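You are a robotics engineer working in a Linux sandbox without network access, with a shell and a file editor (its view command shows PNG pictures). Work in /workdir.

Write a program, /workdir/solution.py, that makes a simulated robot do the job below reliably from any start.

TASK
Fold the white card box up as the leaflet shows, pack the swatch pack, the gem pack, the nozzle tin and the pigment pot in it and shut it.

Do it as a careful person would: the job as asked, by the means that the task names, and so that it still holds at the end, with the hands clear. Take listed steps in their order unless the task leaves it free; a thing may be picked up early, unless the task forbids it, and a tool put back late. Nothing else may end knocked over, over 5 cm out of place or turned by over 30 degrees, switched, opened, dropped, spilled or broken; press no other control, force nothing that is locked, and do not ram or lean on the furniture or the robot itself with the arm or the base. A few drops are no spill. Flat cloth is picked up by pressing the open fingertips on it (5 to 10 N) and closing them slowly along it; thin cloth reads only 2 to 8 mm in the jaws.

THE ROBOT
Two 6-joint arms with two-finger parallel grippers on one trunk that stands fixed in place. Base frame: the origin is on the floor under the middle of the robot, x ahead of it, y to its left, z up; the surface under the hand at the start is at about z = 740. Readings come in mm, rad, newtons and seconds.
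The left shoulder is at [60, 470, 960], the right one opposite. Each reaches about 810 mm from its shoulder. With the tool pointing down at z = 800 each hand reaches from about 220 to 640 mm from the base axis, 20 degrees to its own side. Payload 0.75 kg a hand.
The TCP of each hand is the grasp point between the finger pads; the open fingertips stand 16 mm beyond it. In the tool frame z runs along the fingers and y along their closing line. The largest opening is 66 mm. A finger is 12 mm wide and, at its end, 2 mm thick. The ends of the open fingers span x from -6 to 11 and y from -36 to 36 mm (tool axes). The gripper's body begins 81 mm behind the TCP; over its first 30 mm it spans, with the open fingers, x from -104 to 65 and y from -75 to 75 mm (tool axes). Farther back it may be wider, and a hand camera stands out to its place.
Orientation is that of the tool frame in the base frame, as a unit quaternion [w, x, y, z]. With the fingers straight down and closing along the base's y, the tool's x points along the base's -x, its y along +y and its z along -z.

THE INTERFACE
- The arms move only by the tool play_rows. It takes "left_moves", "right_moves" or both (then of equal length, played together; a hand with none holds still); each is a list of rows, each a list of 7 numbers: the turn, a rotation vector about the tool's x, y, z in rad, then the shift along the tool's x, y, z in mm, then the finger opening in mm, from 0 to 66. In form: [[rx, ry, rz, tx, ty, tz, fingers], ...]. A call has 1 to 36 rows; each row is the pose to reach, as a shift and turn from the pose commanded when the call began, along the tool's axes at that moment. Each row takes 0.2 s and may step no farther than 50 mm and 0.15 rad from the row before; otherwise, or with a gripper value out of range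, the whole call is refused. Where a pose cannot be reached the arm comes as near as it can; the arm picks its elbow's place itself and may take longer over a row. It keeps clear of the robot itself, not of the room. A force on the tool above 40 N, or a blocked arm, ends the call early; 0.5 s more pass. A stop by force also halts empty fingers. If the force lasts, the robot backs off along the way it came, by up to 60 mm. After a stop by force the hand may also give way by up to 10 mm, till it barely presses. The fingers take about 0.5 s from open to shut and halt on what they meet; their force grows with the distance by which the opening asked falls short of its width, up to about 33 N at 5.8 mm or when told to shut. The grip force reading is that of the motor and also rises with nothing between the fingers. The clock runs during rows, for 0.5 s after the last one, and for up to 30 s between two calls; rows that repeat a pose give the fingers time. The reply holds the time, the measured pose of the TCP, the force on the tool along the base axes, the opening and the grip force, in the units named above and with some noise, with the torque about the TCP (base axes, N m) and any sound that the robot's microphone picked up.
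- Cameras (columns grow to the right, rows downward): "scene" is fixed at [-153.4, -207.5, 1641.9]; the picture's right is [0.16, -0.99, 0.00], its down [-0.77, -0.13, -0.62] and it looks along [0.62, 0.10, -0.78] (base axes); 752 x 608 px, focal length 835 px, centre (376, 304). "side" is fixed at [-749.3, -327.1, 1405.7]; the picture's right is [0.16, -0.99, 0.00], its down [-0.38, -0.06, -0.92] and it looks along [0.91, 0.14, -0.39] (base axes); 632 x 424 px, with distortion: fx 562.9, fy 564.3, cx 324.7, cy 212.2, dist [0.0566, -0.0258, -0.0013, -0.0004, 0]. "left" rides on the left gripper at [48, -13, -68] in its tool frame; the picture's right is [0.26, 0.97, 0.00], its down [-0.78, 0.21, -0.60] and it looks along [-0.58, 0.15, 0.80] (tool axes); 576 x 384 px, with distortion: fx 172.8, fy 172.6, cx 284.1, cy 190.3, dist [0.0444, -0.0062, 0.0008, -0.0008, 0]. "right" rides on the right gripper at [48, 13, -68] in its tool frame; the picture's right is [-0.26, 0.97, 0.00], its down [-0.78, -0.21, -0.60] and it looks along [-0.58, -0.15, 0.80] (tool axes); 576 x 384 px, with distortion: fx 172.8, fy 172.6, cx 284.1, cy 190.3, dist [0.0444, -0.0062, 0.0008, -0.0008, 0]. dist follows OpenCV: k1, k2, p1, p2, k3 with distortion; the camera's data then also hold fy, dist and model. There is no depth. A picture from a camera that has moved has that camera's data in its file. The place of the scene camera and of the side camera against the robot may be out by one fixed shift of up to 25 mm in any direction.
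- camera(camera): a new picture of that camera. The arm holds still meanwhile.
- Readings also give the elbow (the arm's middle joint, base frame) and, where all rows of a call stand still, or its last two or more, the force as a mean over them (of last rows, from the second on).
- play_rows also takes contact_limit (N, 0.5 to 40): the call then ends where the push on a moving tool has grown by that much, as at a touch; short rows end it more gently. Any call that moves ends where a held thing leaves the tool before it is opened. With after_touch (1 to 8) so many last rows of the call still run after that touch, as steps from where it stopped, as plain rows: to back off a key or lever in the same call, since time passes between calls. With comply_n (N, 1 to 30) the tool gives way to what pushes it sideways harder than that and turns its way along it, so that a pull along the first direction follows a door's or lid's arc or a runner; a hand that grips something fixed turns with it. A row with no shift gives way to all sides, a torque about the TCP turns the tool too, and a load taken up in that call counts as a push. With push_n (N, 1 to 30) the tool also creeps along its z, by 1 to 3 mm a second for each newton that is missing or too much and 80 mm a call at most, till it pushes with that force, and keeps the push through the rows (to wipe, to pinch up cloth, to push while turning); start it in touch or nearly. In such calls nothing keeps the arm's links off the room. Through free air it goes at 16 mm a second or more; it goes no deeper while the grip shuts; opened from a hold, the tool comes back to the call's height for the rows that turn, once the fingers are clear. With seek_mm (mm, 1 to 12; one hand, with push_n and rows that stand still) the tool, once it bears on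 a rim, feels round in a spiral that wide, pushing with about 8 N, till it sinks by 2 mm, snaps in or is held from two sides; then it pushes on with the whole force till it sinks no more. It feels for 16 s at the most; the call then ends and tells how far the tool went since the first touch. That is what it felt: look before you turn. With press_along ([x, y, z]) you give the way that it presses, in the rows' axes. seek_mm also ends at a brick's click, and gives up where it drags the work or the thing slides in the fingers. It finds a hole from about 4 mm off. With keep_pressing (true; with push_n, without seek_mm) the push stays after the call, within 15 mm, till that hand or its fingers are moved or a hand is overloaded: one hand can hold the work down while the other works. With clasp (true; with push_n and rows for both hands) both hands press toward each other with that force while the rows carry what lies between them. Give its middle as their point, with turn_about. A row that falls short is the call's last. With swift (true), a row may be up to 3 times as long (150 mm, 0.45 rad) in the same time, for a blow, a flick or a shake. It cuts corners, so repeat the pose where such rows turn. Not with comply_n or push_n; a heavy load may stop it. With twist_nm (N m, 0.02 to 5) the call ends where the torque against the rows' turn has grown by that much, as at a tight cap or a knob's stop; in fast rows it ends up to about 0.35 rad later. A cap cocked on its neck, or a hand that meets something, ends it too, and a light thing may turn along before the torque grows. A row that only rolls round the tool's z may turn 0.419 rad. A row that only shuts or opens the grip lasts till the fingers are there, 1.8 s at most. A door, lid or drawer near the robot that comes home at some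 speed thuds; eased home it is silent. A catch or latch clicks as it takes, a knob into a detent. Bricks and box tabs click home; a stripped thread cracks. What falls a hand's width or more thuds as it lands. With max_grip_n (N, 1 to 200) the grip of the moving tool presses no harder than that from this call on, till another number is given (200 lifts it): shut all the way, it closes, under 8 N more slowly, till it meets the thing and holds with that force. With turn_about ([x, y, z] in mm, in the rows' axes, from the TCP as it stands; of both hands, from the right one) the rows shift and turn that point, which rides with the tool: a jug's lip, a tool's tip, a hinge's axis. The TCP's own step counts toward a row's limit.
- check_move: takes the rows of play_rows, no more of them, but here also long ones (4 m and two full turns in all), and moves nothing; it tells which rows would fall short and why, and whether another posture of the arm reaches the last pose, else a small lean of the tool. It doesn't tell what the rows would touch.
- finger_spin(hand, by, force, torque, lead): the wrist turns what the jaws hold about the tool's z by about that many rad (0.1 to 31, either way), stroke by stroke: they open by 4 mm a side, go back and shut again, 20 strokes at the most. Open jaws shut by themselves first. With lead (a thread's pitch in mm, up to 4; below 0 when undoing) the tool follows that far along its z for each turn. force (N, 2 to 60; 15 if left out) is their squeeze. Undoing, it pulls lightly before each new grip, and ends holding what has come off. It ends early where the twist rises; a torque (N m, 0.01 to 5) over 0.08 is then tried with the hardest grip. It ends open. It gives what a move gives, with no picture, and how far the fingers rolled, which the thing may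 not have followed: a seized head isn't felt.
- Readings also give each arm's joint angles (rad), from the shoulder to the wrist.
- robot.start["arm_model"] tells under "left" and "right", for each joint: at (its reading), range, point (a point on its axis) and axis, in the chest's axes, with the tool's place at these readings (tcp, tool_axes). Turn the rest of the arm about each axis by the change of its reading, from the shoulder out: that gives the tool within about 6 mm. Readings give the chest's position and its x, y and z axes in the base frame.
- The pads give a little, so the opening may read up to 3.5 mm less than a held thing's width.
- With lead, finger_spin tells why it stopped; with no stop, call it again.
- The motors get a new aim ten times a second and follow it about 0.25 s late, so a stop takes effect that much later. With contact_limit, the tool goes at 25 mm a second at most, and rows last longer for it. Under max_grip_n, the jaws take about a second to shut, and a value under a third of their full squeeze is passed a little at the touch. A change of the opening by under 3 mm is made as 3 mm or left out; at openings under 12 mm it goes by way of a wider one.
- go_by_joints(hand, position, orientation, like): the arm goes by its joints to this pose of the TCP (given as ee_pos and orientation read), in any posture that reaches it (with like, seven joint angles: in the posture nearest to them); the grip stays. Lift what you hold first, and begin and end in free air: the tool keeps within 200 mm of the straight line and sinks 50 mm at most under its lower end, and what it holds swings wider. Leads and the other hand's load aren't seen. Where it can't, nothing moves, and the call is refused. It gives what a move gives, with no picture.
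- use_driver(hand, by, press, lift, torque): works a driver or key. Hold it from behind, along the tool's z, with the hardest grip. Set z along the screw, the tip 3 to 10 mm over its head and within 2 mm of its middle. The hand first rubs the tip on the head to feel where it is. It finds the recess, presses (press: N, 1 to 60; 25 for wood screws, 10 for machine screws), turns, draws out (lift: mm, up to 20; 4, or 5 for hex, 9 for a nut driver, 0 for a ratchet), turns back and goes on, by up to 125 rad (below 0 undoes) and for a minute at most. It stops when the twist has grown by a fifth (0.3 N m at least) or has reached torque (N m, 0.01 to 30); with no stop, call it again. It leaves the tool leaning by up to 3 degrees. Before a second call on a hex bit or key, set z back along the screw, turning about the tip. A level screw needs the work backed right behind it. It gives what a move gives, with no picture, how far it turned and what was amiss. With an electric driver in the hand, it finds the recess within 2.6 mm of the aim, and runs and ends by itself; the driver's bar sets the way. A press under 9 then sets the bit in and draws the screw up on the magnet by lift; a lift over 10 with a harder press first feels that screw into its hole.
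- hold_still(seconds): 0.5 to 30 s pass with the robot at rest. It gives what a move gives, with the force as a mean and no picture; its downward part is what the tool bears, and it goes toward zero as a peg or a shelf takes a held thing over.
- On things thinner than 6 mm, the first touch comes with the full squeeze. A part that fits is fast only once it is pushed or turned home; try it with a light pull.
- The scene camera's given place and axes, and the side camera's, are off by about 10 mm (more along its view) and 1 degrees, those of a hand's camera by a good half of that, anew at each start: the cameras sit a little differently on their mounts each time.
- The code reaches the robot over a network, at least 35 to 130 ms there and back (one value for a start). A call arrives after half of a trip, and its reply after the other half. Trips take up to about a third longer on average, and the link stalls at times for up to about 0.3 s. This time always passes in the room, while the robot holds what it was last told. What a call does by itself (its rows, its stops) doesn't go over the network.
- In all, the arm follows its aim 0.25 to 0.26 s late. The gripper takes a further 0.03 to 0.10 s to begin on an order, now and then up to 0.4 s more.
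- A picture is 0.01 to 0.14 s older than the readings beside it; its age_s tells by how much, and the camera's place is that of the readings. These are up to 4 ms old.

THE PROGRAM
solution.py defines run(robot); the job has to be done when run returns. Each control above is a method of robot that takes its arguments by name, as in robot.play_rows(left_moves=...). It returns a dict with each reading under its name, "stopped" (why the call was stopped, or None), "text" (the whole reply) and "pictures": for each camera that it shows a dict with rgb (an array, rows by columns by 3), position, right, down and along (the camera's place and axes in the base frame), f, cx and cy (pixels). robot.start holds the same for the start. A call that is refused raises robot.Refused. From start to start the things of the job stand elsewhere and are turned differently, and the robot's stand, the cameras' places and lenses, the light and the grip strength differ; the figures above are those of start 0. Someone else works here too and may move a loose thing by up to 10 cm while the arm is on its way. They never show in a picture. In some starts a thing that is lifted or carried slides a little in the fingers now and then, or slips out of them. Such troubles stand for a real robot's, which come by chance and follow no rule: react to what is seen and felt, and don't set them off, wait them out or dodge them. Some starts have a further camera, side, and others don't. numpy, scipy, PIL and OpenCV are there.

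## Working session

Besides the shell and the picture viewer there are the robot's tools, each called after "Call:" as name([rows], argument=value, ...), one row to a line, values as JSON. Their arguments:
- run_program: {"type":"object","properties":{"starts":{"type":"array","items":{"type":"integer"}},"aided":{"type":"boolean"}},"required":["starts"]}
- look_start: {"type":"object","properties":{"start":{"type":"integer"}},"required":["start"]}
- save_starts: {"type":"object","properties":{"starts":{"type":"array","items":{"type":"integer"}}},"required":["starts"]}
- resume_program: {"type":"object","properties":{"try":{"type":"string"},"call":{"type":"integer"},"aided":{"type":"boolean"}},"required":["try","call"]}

Start 0 reads:
clock: 0.0
left_ee_pos: [386.4, 160.6, 973.3]
left_orientation: [-0.005, 0.001, 1.0, 0.005]
left_wrist_force: [0.3, -0.2, 0.2]
left_wrist_torque: [0.01, 0.0, 0.03]
left_grip_width: 66.0
left_finger_force: 0.0
left_joint angles: [0.759, 0.342, 0.0, 1.396, 0.0, 1.417, 0.757]
left_elbow: [173.9, 362.1, 1223.1]
right_ee_pos: [336.4, -112.0, 1047.3]
right_orientation: [-0.004, -0.001, 1.0, -0.005]
right_wrist_force: [-0.7, 0.0, 0.5]
right_wrist_torque: [-0.02, -0.01, 0.0]
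right_grip_width: 66.0
right_finger_force: 0.0
right_joint angles: [0.915, 0.339, 0.0, 1.154, 0.0, 1.663, 0.911]
right_elbow: [155.2, -346.8, 1223.1]
chest position: [-0.1, -0.1, 959.9]
chest axes: [[1.0, 0.0, 0.0], [0.0, 1.0, 0.0], [0.0, 0.0, 1.0]]
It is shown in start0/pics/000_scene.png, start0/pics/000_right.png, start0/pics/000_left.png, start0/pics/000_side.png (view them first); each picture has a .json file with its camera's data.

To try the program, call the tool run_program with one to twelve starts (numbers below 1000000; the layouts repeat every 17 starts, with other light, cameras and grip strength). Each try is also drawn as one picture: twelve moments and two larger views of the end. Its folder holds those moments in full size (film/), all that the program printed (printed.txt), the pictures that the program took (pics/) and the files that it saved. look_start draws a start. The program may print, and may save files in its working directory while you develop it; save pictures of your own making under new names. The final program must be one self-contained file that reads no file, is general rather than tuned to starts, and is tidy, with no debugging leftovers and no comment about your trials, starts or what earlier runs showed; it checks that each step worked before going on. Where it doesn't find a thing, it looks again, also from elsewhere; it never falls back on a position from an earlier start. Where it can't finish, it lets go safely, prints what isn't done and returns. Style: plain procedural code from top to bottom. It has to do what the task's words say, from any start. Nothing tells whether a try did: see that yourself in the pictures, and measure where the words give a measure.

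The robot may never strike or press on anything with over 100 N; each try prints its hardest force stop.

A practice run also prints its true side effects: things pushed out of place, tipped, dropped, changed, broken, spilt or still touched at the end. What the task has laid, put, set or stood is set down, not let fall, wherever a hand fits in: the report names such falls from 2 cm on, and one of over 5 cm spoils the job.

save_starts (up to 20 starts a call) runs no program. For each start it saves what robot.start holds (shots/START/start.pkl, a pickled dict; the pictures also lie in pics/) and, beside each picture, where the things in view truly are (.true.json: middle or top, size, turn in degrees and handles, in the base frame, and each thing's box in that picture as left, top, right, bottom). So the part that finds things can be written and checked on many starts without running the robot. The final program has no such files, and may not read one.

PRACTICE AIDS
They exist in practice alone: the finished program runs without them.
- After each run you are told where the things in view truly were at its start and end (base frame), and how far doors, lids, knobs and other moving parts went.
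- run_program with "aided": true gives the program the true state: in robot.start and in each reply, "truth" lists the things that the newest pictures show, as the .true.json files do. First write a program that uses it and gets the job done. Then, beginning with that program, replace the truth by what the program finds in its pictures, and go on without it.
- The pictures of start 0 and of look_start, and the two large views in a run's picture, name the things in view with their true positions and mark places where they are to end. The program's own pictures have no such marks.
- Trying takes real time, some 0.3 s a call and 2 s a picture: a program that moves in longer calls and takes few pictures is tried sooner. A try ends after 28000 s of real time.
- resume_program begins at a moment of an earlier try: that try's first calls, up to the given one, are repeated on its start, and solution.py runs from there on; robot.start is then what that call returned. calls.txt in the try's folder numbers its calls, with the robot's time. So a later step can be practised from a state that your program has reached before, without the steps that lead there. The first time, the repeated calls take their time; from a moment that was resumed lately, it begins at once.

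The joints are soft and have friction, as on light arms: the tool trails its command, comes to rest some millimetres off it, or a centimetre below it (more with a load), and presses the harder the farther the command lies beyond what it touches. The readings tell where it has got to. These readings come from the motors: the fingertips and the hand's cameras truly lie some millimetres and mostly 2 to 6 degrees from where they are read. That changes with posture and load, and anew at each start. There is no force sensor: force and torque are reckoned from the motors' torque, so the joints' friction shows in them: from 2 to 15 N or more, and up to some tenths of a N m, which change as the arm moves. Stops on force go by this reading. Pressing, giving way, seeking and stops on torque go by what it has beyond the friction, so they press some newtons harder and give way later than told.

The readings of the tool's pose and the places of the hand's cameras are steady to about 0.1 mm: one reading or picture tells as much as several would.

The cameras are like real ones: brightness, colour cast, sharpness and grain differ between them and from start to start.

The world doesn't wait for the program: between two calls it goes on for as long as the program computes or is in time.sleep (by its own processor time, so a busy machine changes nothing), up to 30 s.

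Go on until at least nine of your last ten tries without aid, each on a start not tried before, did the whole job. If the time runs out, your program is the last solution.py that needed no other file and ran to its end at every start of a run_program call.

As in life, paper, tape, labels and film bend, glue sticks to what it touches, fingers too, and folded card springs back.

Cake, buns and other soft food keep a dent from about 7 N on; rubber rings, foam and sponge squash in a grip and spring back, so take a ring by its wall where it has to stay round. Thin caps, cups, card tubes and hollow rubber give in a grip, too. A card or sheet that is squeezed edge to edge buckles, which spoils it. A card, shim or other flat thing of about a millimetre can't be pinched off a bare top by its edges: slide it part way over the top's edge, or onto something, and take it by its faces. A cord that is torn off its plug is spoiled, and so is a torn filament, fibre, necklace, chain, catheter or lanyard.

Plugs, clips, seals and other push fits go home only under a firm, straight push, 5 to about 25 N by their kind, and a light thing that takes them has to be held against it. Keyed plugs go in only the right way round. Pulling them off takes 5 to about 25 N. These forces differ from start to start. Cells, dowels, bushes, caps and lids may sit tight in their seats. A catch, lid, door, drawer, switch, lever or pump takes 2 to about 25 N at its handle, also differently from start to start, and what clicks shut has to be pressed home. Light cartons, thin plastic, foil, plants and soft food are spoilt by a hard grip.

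```bash
cd /workdir; ls -laR . | head -50; cat start0/pics/*.json; nproc; free -g
```

```text
.:
total 16
drwxr-xr-x  4 agent agent 4096 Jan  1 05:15 .
drwxr-xr-x 22 root  root  4096 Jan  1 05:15 ..
drwxr-xr-x  2 agent agent 4096 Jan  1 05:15 pics
drwxr-xr-x  3 agent agent 4096 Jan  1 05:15 start0

./pics:
total 8
drwxr-xr-x 2 agent agent 4096 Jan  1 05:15 .
drwxr-xr-x 4 agent agent 4096 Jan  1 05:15 ..

./start0:
total 12
drwxr-xr-x 3 agent agent 4096 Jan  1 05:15 .
drwxr-xr-x 4 agent agent 4096 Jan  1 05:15 ..
drwxr-xr-x 2 agent agent 4096 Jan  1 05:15 pics

./start0/pics:
total 676
drwxr-xr-x 2 agent agent   4096 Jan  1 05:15 .
drwxr-xr-x 3 agent agent   4096 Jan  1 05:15 ..
-rw-r--r-- 1 agent agent    274 Jan  1  1970 000_left.json
-rw-r--r-- 1 agent agent  93368 Jan  1  1970 000_left.png
-rw-r--r-- 1 agent agent    275 Jan  1  1970 000_right.json
-rw-r--r-- 1 agent agent  98012 Jan  1  1970 000_right.png
-rw-r--r-- 1 agent agent    196 Jan  1  1970 000_scene.json
-rw-r--r-- 1 agent agent 363325 Jan  1  1970 000_scene.png
-rw-r--r-- 1 agent agent    278 Jan  1  1970 000_side.json
-rw-r--r-- 1 agent agent 106981 Jan  1  1970 000_side.png
{"position": [339.7, 147.2, 1041.1], "right": [-0.255, 0.9668, 0.0115], "down": [0.7806, 0.1988, 0.5926], "along": [0.5707, 0.1601, -0.8055], "f": 172.8, "cx": 284.1, "cy": 190.3, "fy": 172.6, "dist": [0.0444, -0.0062, 0.0008, -0.0008, 0], "model": "radial", "age_s": 0.054}{"position": [290.0, -98.6, 1114.9], "right": [0.254, 0.9671, -0.0116], "down": [0.7798, -0.1977, 0.5939], "along": [0.5721, -0.1599, -0.8045], "f": 172.8, "cx": 284.1, "cy": 190.3, "fy": 172.6, "dist": [0.0444, -0.0062, 0.0008, -0.0008, 0], "model": "radial", "age_s": 0.03}{"position": [-153.4, -207.5, 1641.9], "right": [0.1607, -0.987, 0.0], "down": [-0.7715, -0.1256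, -0.6237], "along": [0.6156, 0.1003, -0.7816], "f": 835.2, "cx": 376.0, "cy": 304.0, "age_s": 0.03}{"position": [-749.3, -327.1, 1405.7], "right": [0.1552, -0.9879, 0.0], "down": [-0.3808, -0.0598, -0.9227], "along": [0.9115, 0.1432, -0.3855], "f": 562.9, "cx": 324.7, "cy": 212.2, "fy": 564.3, "dist": [0.0566, -0.0258, -0.0013, -0.0004, 0], "model": "radial", "age_s": 0.036}2
               total        used        free      shared  buff/cache   available
Mem:               3           0           3           0           0           3
Swap:              0           0           0
```

View /workdir/start0/pics/000_scene.png

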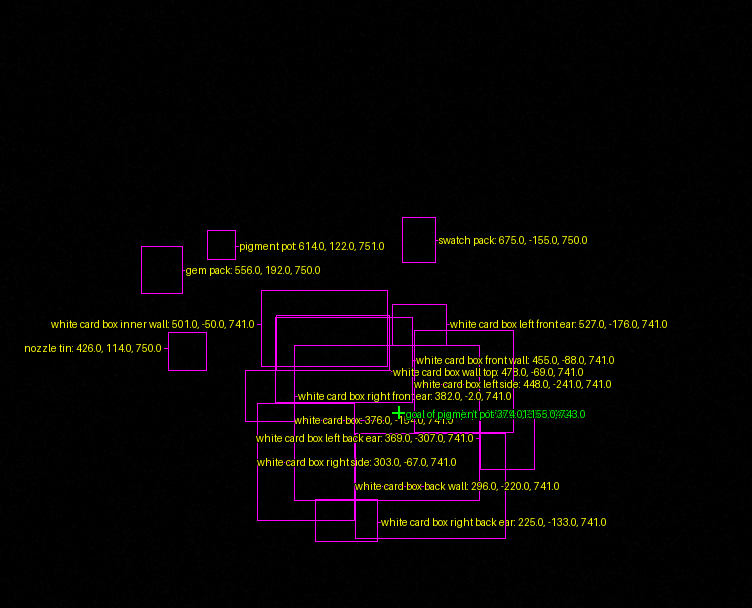

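View /workdir/start0/pics/000_right.png

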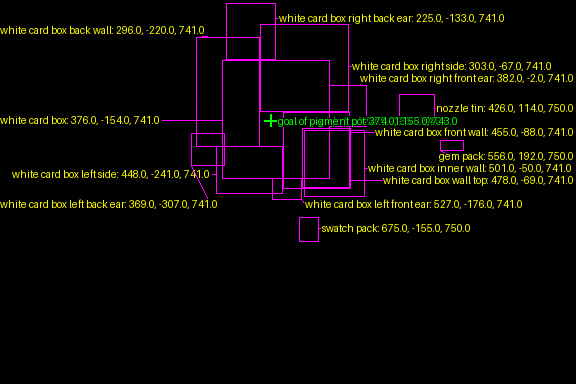

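View /workdir/start0/pics/000_left.png

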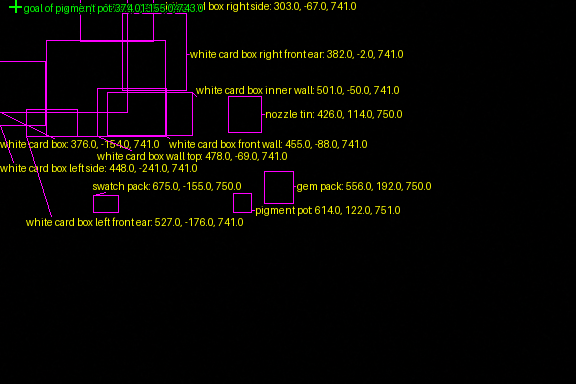

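View /workdir/start0/pics/000_side.png

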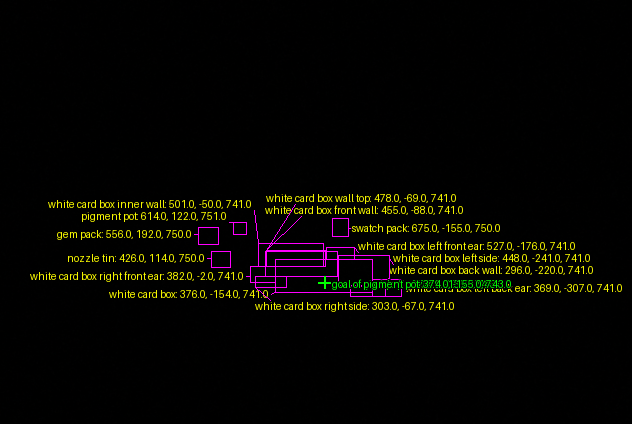

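```bash
cd /workdir; python3 -c "
from PIL import Image; import numpy as np
for c in ['scene','left','right','side']:
    a=np.array(Image.open(f'start0/pics/000_{c}.png')); print(c,a.shape,a.dtype,np.percentile(a,[1,25,50,75,90,95]), a[:100,:100].mean((0,1)), a[:100,:100].std((0,1)))
"; python3 -V; pip list 2>/dev/null
```

```text
scene (608, 752, 3) uint8 [0. 0. 0. 1. 3. 4.] [0.7453 0.7602 0.7695] [1.12837401 1.14240797 1.14349016]
left (384, 576, 3) uint8 [0. 0. 0. 0. 1. 1.] [6.8126 6.3363 6.8117] [40.48014922 35.27741207 40.48030191]
right (384, 576, 3) uint8 [0. 0. 0. 0. 1. 2.] [5.869  5.8659 0.2176] [32.16136252 32.16185189  0.43709294]
side (424, 632, 3) uint8 [0. 0. 0. 0. 1. 1.] [0.2102 0.2052 0.2092] [0.4254597  0.42201062 0.4259523 ]
Python 3.13.15
```

Call:
save_starts(starts=[0,1,2,3,4,5,6,7,8,9,10,11,12,13,14,15,16])

```text
shots/0: start.pkl, pics/000_scene.true.json, pics/000_right.true.json, pics/000_left.true.json, pics/000_side.true.json
shots/1: start.pkl, pics/000_scene.true.json, pics/000_right.true.json, pics/000_left.true.json, pics/000_side.true.json
shots/2: start.pkl, pics/000_scene.true.json, pics/000_right.true.json, pics/000_left.true.json, pics/000_side.true.json
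shots/3: start.pkl, pics/000_scene.true.json, pics/000_right.true.json, pics/000_left.true.json, pics/000_side.true.json
shots/4: start.pkl, pics/000_scene.true.json, pics/000_right.true.json, pics/000_left.true.json, pics/000_side.true.json
shots/5: start.pkl, pics/000_scene.true.json, pics/000_right.true.json, pics/000_left.true.json, pics/000_side.true.json
shots/6: start.pkl, pics/000_scene.true.json, pics/000_right.true.json, pics/000_left.true.json, pics/000_side.true.json
shots/7: start.pkl, pics/000_scene.true.json, pics/000_right.true.json, pics/000_left.true.json, pics/000_side.true.json
shots/8: start.pkl, pics/000_scene.true.json, pics/000_right.true.json, pics/000_left.true.json, pics/000_side.true.json
shots/9: start.pkl, pics/000_scene.true.json, pics/000_right.true.json, pics/000_left.true.json, pics/000_side.true.json
shots/10: start.pkl, pics/000_scene.true.json, pics/000_right.true.json, pics/000_left.true.json, pics/000_side.true.json
shots/11: start.pkl, pics/000_scene.true.json, pics/000_right.true.json, pics/000_left.true.json, pics/000_side.true.json
shots/12: start.pkl, pics/000_scene.true.json, pics/000_right.true.json, pics/000_left.true.json, pics/000_side.true.json
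shots/13: start.pkl, pics/000_scene.true.json, pics/000_right.true.json, pics/000_left.true.json, pics/000_side.true.json
shots/14: start.pkl, pics/000_scene.true.json, pics/000_right.true.json, pics/000_left.true.json, pics/000_side.true.json
shots/15: start.pkl, pics/000_scene.true.json, pics/000_right.true.json, pics/000_left.true.json, pics/000_side.true.json
shots/16: start.pkl, pics/000_scene.true.json, pics/000_right.true.json, pics/000_left.true.json, pics/000_side.true.json
```

Call:
look_start(start=1)

```text
clock: 0.0
left_ee_pos: [322.0, 721.1, 995.8]
left_orientation: [-0.014, 0.0, 1.0, -0.012]
left_wrist_force: [0.2, -0.3, -0.1]
left_wrist_torque: [0.03, -0.04, 0.0]
left_grip_width: 66.0
left_finger_force: 0.0
left_joint angles: [-0.764, 0.056, 0.0, 1.719, -0.002, 1.405, -0.764]
left_elbow: [115.1, 523.1, 1255.9]
right_ee_pos: [325.5, -138.6, 1043.1]
right_orientation: [-0.003, 0.0, 1.0, -0.004]
right_wrist_force: [0.1, 0.1, -0.2]
right_wrist_torque: [0.02, 0.02, 0.02]
right_grip_width: 66.0
right_finger_force: 0.0
right_joint angles: [0.895, 0.232, 0.0, 1.325, 0.0, 1.597, 0.894]
right_elbow: [139.1, -371.0, 1238.0]
chest position: [0.1, -0.1, 959.9]
chest axes: [[1.0, -0.0002, 0.0], [0.0002, 1.0, 0.0], [0.0, 0.0, 1.0]]
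pictures: runs/002_start1/pics/000_scene.png, runs/002_start1/pics/000_right.png, runs/002_start1/pics/000_left.png, runs/002_start1/pics/000_side.png
```

```bash
cd /workdir; ls -R shots/0 runs; python3 -c "
import pickle, numpy as np
for s in range(17):
    d=pickle.load(open(f'shots/{s}/start.pkl','rb'))
    print(s,{c:(p['rgb'].shape,round(float(p['rgb'].mean()),1),int(p['rgb'].max())) for c,p in d['pictures'].items()})
d=pickle.load(open(f'shots/0/start.pkl','rb'))
for k,v in d.items():
    if k!='pictures': print(k,':',v)
"; cat shots/0/pics/000_scene.true.json
```

```text
runs:
002_start1

runs/002_start1:
pics

runs/002_start1/pics:
000_left.json
000_left.png
000_right.json
000_right.png
000_scene.json
000_scene.png
000_side.json
000_side.png

shots/0:
pics
start.pkl

shots/0/pics:
000_left.json
000_left.png
000_left.true.json
000_right.json
000_right.png
000_right.true.json
000_scene.json
000_scene.png
000_scene.true.json
000_side.json
000_side.png
000_side.true.json
0 {'scene': ((608, 752, 3), 0.7, 9), 'right': ((384, 576, 3), 0.2, 3), 'left': ((384, 576, 3), 0.2, 3), 'side': ((424, 632, 3), 0.2, 3)}
1 {'scene': ((608, 752, 3), 132.0, 255), 'right': ((384, 576, 3), 135.1, 255), 'left': ((384, 576, 3), 126.8, 239), 'side': ((424, 632, 3), 78.0, 172)}
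2 {'scene': ((608, 752, 3), 94.7, 221), 'right': ((384, 576, 3), 101.6, 225), 'left': ((384, 576, 3), 119.3, 252), 'side': ((424, 632, 3), 108.6, 216)}
3 {'scene': ((608, 752, 3), 105.2, 255), 'right': ((384, 576, 3), 134.1, 255), 'left': ((384, 576, 3), 119.2, 255), 'side': ((424, 632, 3), 122.0, 225)}
4 {'scene': ((608, 752, 3), 120.3, 255), 'right': ((384, 576, 3), 146.0, 255), 'left': ((384, 576, 3), 129.1, 255), 'side': ((424, 632, 3), 124.3, 255)}
5 {'scene': ((608, 752, 3), 111.0, 255), 'right': ((384, 576, 3), 106.9, 231), 'left': ((384, 576, 3), 130.2, 255), 'side': ((424, 632, 3), 126.9, 255)}
6 {'scene': ((608, 752, 3), 121.9, 255), 'right': ((384, 576, 3), 133.6, 255), 'left': ((384, 576, 3), 132.9, 255), 'side': ((424, 632, 3), 115.7, 229)}
7 {'scene': ((608, 752, 3), 134.1, 255), 'right': ((384, 576, 3), 133.9, 255), 'left': ((384, 576, 3), 147.5, 255), 'side': ((424, 632, 3), 141.5, 255)}
8 {'scene': ((608, 752, 3), 162.2, 255), 'right': ((384, 576, 3), 136.7, 255), 'left': ((384, 576, 3), 177.6, 255), 'side': ((424, 632, 3), 144.0, 255)}
9 {'scene': ((608, 752, 3), 111.6, 231), 'right': ((384, 576, 3), 118.3, 239), 'left': ((384, 576, 3), 111.1, 234), 'side': ((424, 632, 3), 123.8, 254)}
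10 {'scene': ((608, 752, 3), 131.8, 255), 'right': ((384, 576, 3), 129.8, 255), 'left': ((384, 576, 3), 145.0, 255), 'side': ((424, 632, 3), 124.4, 245)}
11 {'scene': ((608, 752, 3), 114.9, 255), 'right': ((384, 576, 3), 115.0, 227), 'left': ((384, 576, 3), 115.5, 250), 'side': ((424, 632, 3), 127.7, 244)}
12 {'scene': ((608, 752, 3), 128.9, 255), 'right': ((384, 576, 3), 138.4, 255), 'left': ((384, 576, 3), 105.5, 238), 'side': ((424, 632, 3), 124.1, 255)}
13 {'scene': ((608, 752, 3), 123.9, 255), 'right': ((384, 576, 3), 122.4, 255), 'left': ((384, 576, 3), 121.3, 255), 'side': ((424, 632, 3), 124.1, 250)}
14 {'scene': ((608, 752, 3), 117.4, 255), 'right': ((384, 576, 3), 112.5, 231), 'left': ((384, 576, 3), 111.1, 255), 'side': ((424, 632, 3), 119.3, 252)}
15 {'scene': ((608, 752, 3), 124.2, 255), 'right': ((384, 576, 3), 123.5, 247), 'left': ((384, 576, 3), 84.1, 210), 'side': ((424, 632, 3), 92.3, 188)}
16 {'scene': ((608, 752, 3), 135.1, 255), 'right': ((384, 576, 3), 126.0, 255), 'left': ((384, 576, 3), 102.6, 209), 'side': ((424, 632, 3), 136.7, 250)}
stopped : None
text : clock: 0.0
left_ee_pos: [386.4, 160.6, 973.3]
left_orientation: [-0.005, 0.001, 1.0, 0.005]
left_wrist_force: [0.3, -0.2, 0.2]
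left_wrist_torque: [0.01, 0.0, 0.03]
left_grip_width: 66.0
left_finger_force: 0.0
left_joint angles: [0.759, 0.342, 0.0, 1.396, 0.0, 1.417, 0.757]
left_elbow: [173.9, 362.1, 1223.1]
right_ee_pos: [336.4, -112.0, 1047.3]
right_orientation: [-0.004, -0.001, 1.0, -0.005]
right_wrist_force: [-0.7, 0.0, 0.5]
right_wrist_torque: [-0.02, -0.01, 0.0]
right_grip_width: 66.0
right_finger_force: 0.0
right_joint angles: [0.915, 0.339, 0.0, 1.154, 0.0, 1.663, 0.911]
right_elbow: [155.2, -346.8, 1223.1]
chest position: [-0.1, -0.1, 959.9]
chest axes: [[1.0, 0.0, 0.0], [0.0, 1.0, 0.0], [0.0, 0.0, 1.0]]
clock : 0.0
left_ee_pos : [386.4, 160.6, 973.3]
left_orientation : [-0.005, 0.001, 1.0, 0.005]
left_wrist_force : [0.3, -0.2, 0.2]
left_wrist_torque : [0.01, 0.0, 0.03]
left_grip_width : 66.0
left_finger_force : 0.0
left_joint angles : [0.759, 0.342, 0.0, 1.396, 0.0, 1.417, 0.757]
left_elbow : [173.9, 362.1, 1223.1]
right_ee_pos : [336.4, -112.0, 1047.3]
right_orientation : [-0.004, -0.001, 1.0, -0.005]
right_wrist_force : [-0.7, 0.0, 0.5]
right_wrist_torque : [-0.02, -0.01, 0.0]
right_grip_width : 66.0
right_finger_force : 0.0
right_joint angles : [0.915, 0.339, 0.0, 1.154, 0.0, 1.663, 0.911]
right_elbow : [155.2, -346.8, 1223.1]
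chest position : [-0.1, -0.1, 959.9]
chest axes : [[1.0, 0.0, 0.0], [0.0, 1.0, 0.0], [0.0, 0.0, 1.0]]
arm_model : {'left': {'at': [0.75957, 0.34139, 0.0, 1.39609, -0.00052, 1.41756, 0.75765], 'range': [[-3.05433, 3.05433], [-1.81514, 1.22173], [0.0, 0.0], [0.03491, 3.10669], [-3.05433, 3.05433], [-1.8326, 2.19911], [-3.05433, 3.05433]], 'point': [[60.0, 470.0, -48.0], [60.0, 470.0, 0.0], [60.0, 470.0, 0.0], [173.5, 362.2, 262.7], [316.5, 226.4, 229.5], [388.1, 158.5, 212.9], [387.1, 159.5, 108.2]], 'axis': [[0.0, 0.0, -1.0], [0.6886, 0.7252, 0.0], [0.0, 0.0, 0.0], [0.6886, 0.7252, 0.0], [-0.7151, 0.679, 0.166], [0.6887, 0.7251, 0.0006], [0.0094, -0.0097, 0.9999]], 'slides': [False, False, False, False, False, False, False], 'tcp': [386.3, 160.4, 13.2], 'tool_axes': [[-1.0, 0.0012, 0.0086], [0.0013, 1.0, 0.0097], [-0.0086, 0.0097, -0.9999]]}, 'right': {'at': [0.91403, 0.3379, 0.0, 1.15401, -0.00035, 1.66278, 0.91106], 'range': [[-3.05433, 3.05433], [-1.81514, 1.22173], [0.0, 0.0], [0.03491, 3.10669], [-3.05433, 3.05433], [-1.8326, 2.19911], [-3.05433, 3.05433]], 'point': [[60.0, -470.0, -48.1], [60.0, -470.0, 0.0], [60.0, -470.0, 0.0], [155.0, -346.8, 263.3], [276.8, -188.9, 279.1], [337.6, -109.9, 286.9], [336.8, -111.0, 182.2]], 'axis': [[0.0, 0.0, 1.0], [-0.7919, 0.6106, 0.0], [0.0, 0.0, 0.0], [-0.7919, 0.6106, 0.0], [0.6087, 0.7895, 0.0788], [-0.7919, 0.6106, -0.0004], [-0.0077, -0.0106, -0.9999]], 'slides': [False, False, False, False, False, False, False], 'tcp': [336.2, -112.0, 87.2], 'tool_axes': [[-1.0, -0.002, 0.0069], [-0.0021, 0.9999, -0.0105], [-0.0069, -0.0106, -0.9999]]}}
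{"time_s": 0.0, "things": [{"name": "white card box", "centre": [376.0, -154.0, 741.0], "size": [173.0, 153.0, 3.0], "yaw": 130.0, "tilt": 0, "foot_top_z": [740.0, 743.0], "box": [294, 345, 479, 500]}, {"name": "swatch pack", "centre": [675.0, -155.0, 750.0], "size": [72.0, 38.0, 20.0], "yaw": 0.0, "tilt": 0, "foot_top_z": [740.0, 760.0], "box": [402, 217, 435, 262]}, {"name": "white card box inside", "top": [374.0, -155.0, 743.0], "size": [146.0, 116.0], "yaw": 130.0}, {"name": "gem pack", "centre": [556.0, 192.0, 750.0], "size": [60.0, 40.0, 20.0], "yaw": 32.0, "tilt": 0, "foot_top_z": [740.0, 760.0], "box": [141, 246, 182, 293]}, {"name": "nozzle tin", "centre": [426.0, 114.0, 750.0], "size": [47.0, 47.0, 20.0], "yaw": -16.0, "tilt": 0, "foot_top_z": [740.0, 760.0], "box": [168, 332, 206, 370]}, {"name": "pigment pot", "centre": [614.0, 122.0, 751.0], "size": [37.0, 37.0, 22.0], "yaw": 143.0, "tilt": 0, "foot_top_z": [740.0, 762.0], "box": [207, 230, 235, 259]}, {"name": "white card box right front ear", "centre": [382.0, -2.0, 741.0], "handles": [[402.0, 9.0, 741.0]], "moves": "turns", "axis": [0.64, -0.77, 0.0], "pivot": [359.0, -20.0, 741.0], "now": -0.0, "shut_open": [90.0, 0.0], "box": [245, 370, 294, 421]}, {"name": "white card box right side", "centre": [303.0, -67.0, 741.0], "moves": "turns", "axis": [0.77, 0.64, 0.0], "pivot": [320.0, -88.0, 741.0], "now": -0.0, "shut_open": [90.0, 0.0], "box": [257, 403, 354, 520]}, {"name": "white card box right back ear", "centre": [225.0, -133.0, 741.0], "handles": [[210.0, -151.0, 741.0]], "moves": "turns", "axis": [-0.64, 0.77, 0.0], "pivot": [247.0, -114.0, 741.0], "now": 0.0, "shut_open": [90.0, 0.0], "box": [315, 499, 377, 541]}, {"name": "white card box back wall", "centre": [296.0, -220.0, 741.0], "moves": "turns",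 "axis": [-0.64, 0.77, 0.0], "pivot": [317.0, -203.0, 741.0], "now": -0.0, "shut_open": [90.0, 0.0], "box": [355, 433, 505, 538]}, {"name": "white card box front wall", "centre": [455.0, -88.0, 741.0], "moves": "turns", "axis": [0.64, -0.77, 0.0], "pivot": [435.0, -105.0, 741.0], "now": -0.0, "shut_open": [90.0, 0.0], "box": [275, 317, 412, 402]}, {"name": "white card box inner wall", "centre": [501.0, -50.0, 741.0], "handles": [[515.0, -39.0, 741.0]], "moves": "turns", "axis": [0.64, -0.77, 0.0], "pivot": [481.0, -67.0, 741.0], "now": -0.0, "shut_open": [90.0, 0.0], "box": [261, 290, 387, 366]}, {"name": "white card box wall top", "centre": [478.0, -69.0, 741.0], "moves": "turns", "axis": [0.64, -0.77, 0.0], "pivot": [475.0, -71.0, 741.0], "now": -0.0, "shut_open": [90.0, 0.0], "box": [276, 315, 389, 370]}, {"name": "white card box left side", "centre": [448.0, -241.0, 741.0], "moves": "turns", "axis": [-0.77, -0.64, 0.0], "pivot": [431.0, -221.0, 741.0], "now": -0.0, "shut_open": [90.0, 0.0], "box": [414, 330, 513, 432]}, {"name": "white card box left back ear", "centre": [369.0, -307.0, 741.0], "handles": [[345.0, -313.0, 741.0]], "moves": "turns", "axis": [-0.64, 0.77, 0.0], "pivot": [392.0, -289.0, 741.0], "now": 0.0, "shut_open": [90.0, 0.0], "box": [480, 413, 534, 469]}, {"name": "white card box left front ear", "centre": [527.0, -176.0, 741.0], "handles": [[537.0, -153.0, 741.0]], "moves": "turns", "axis": [0.64, -0.77, 0.0], "pivot": [505.0, -195.0, 741.0], "now": -0.0, "shut_open": [90.0, 0.0], "box": [392, 304, 446, 345]}]}
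```

View /workdir/runs/002_start1/pics/000_scene.png

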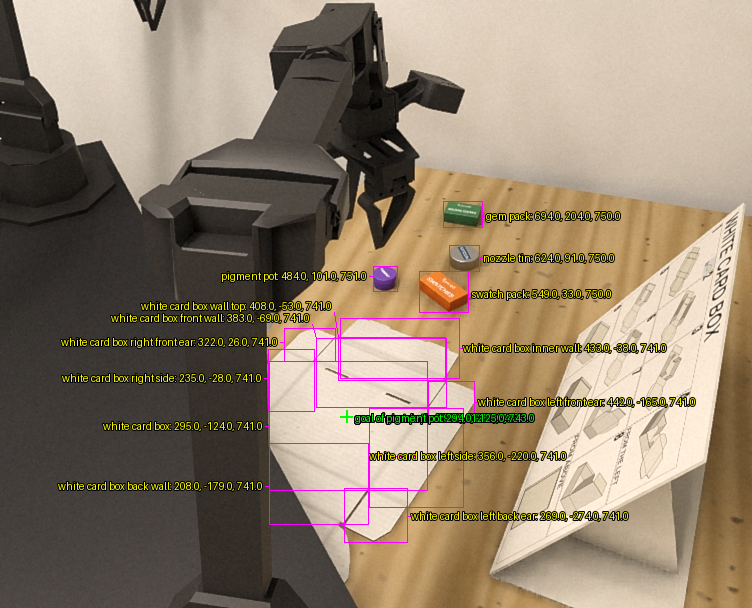

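```bash
cd /workdir; mkdir -p viz; cat > viz/mont.py <<'E'
import pickle, numpy as np, cv2, sys
def mont(ims, cols, w, h):
    rows=(len(ims)+cols-1)//cols
    M=np.zeros((rows*h,cols*w,3),np.uint8)
    for i,im in enumerate(ims):
        s=min(w/im.shape[1],h/im.shape[0])
        r=cv2.resize(im,None,fx=s,fy=s,interpolation=cv2.INTER_AREA if s<1 else cv2.INTER_CUBIC)[:h,:w]
        M[(i//cols)*h:(i//cols)*h+r.shape[0],(i%cols)*w:(i%cols)*w+r.shape[1]]=r
    return M
if __name__=='__main__':
    for k,rg in enumerate([range(1,7),range(7,13),range(13,17)]):
        ims=[]
        for s in rg:
            d=pickle.load(open(f'shots/{s}/start.pkl','rb'))
            im=d['pictures']['scene']['rgb'][...,::-1].copy()
            cv2.putText(im,str(s),(10,30),0,1,(0,0,255),2)
            ims.append(im)
        cv2.imwrite(f'viz/scene{k}.png',mont(ims,3,660,534))
E
python3 viz/mont.py
```

```text
(no output)
```

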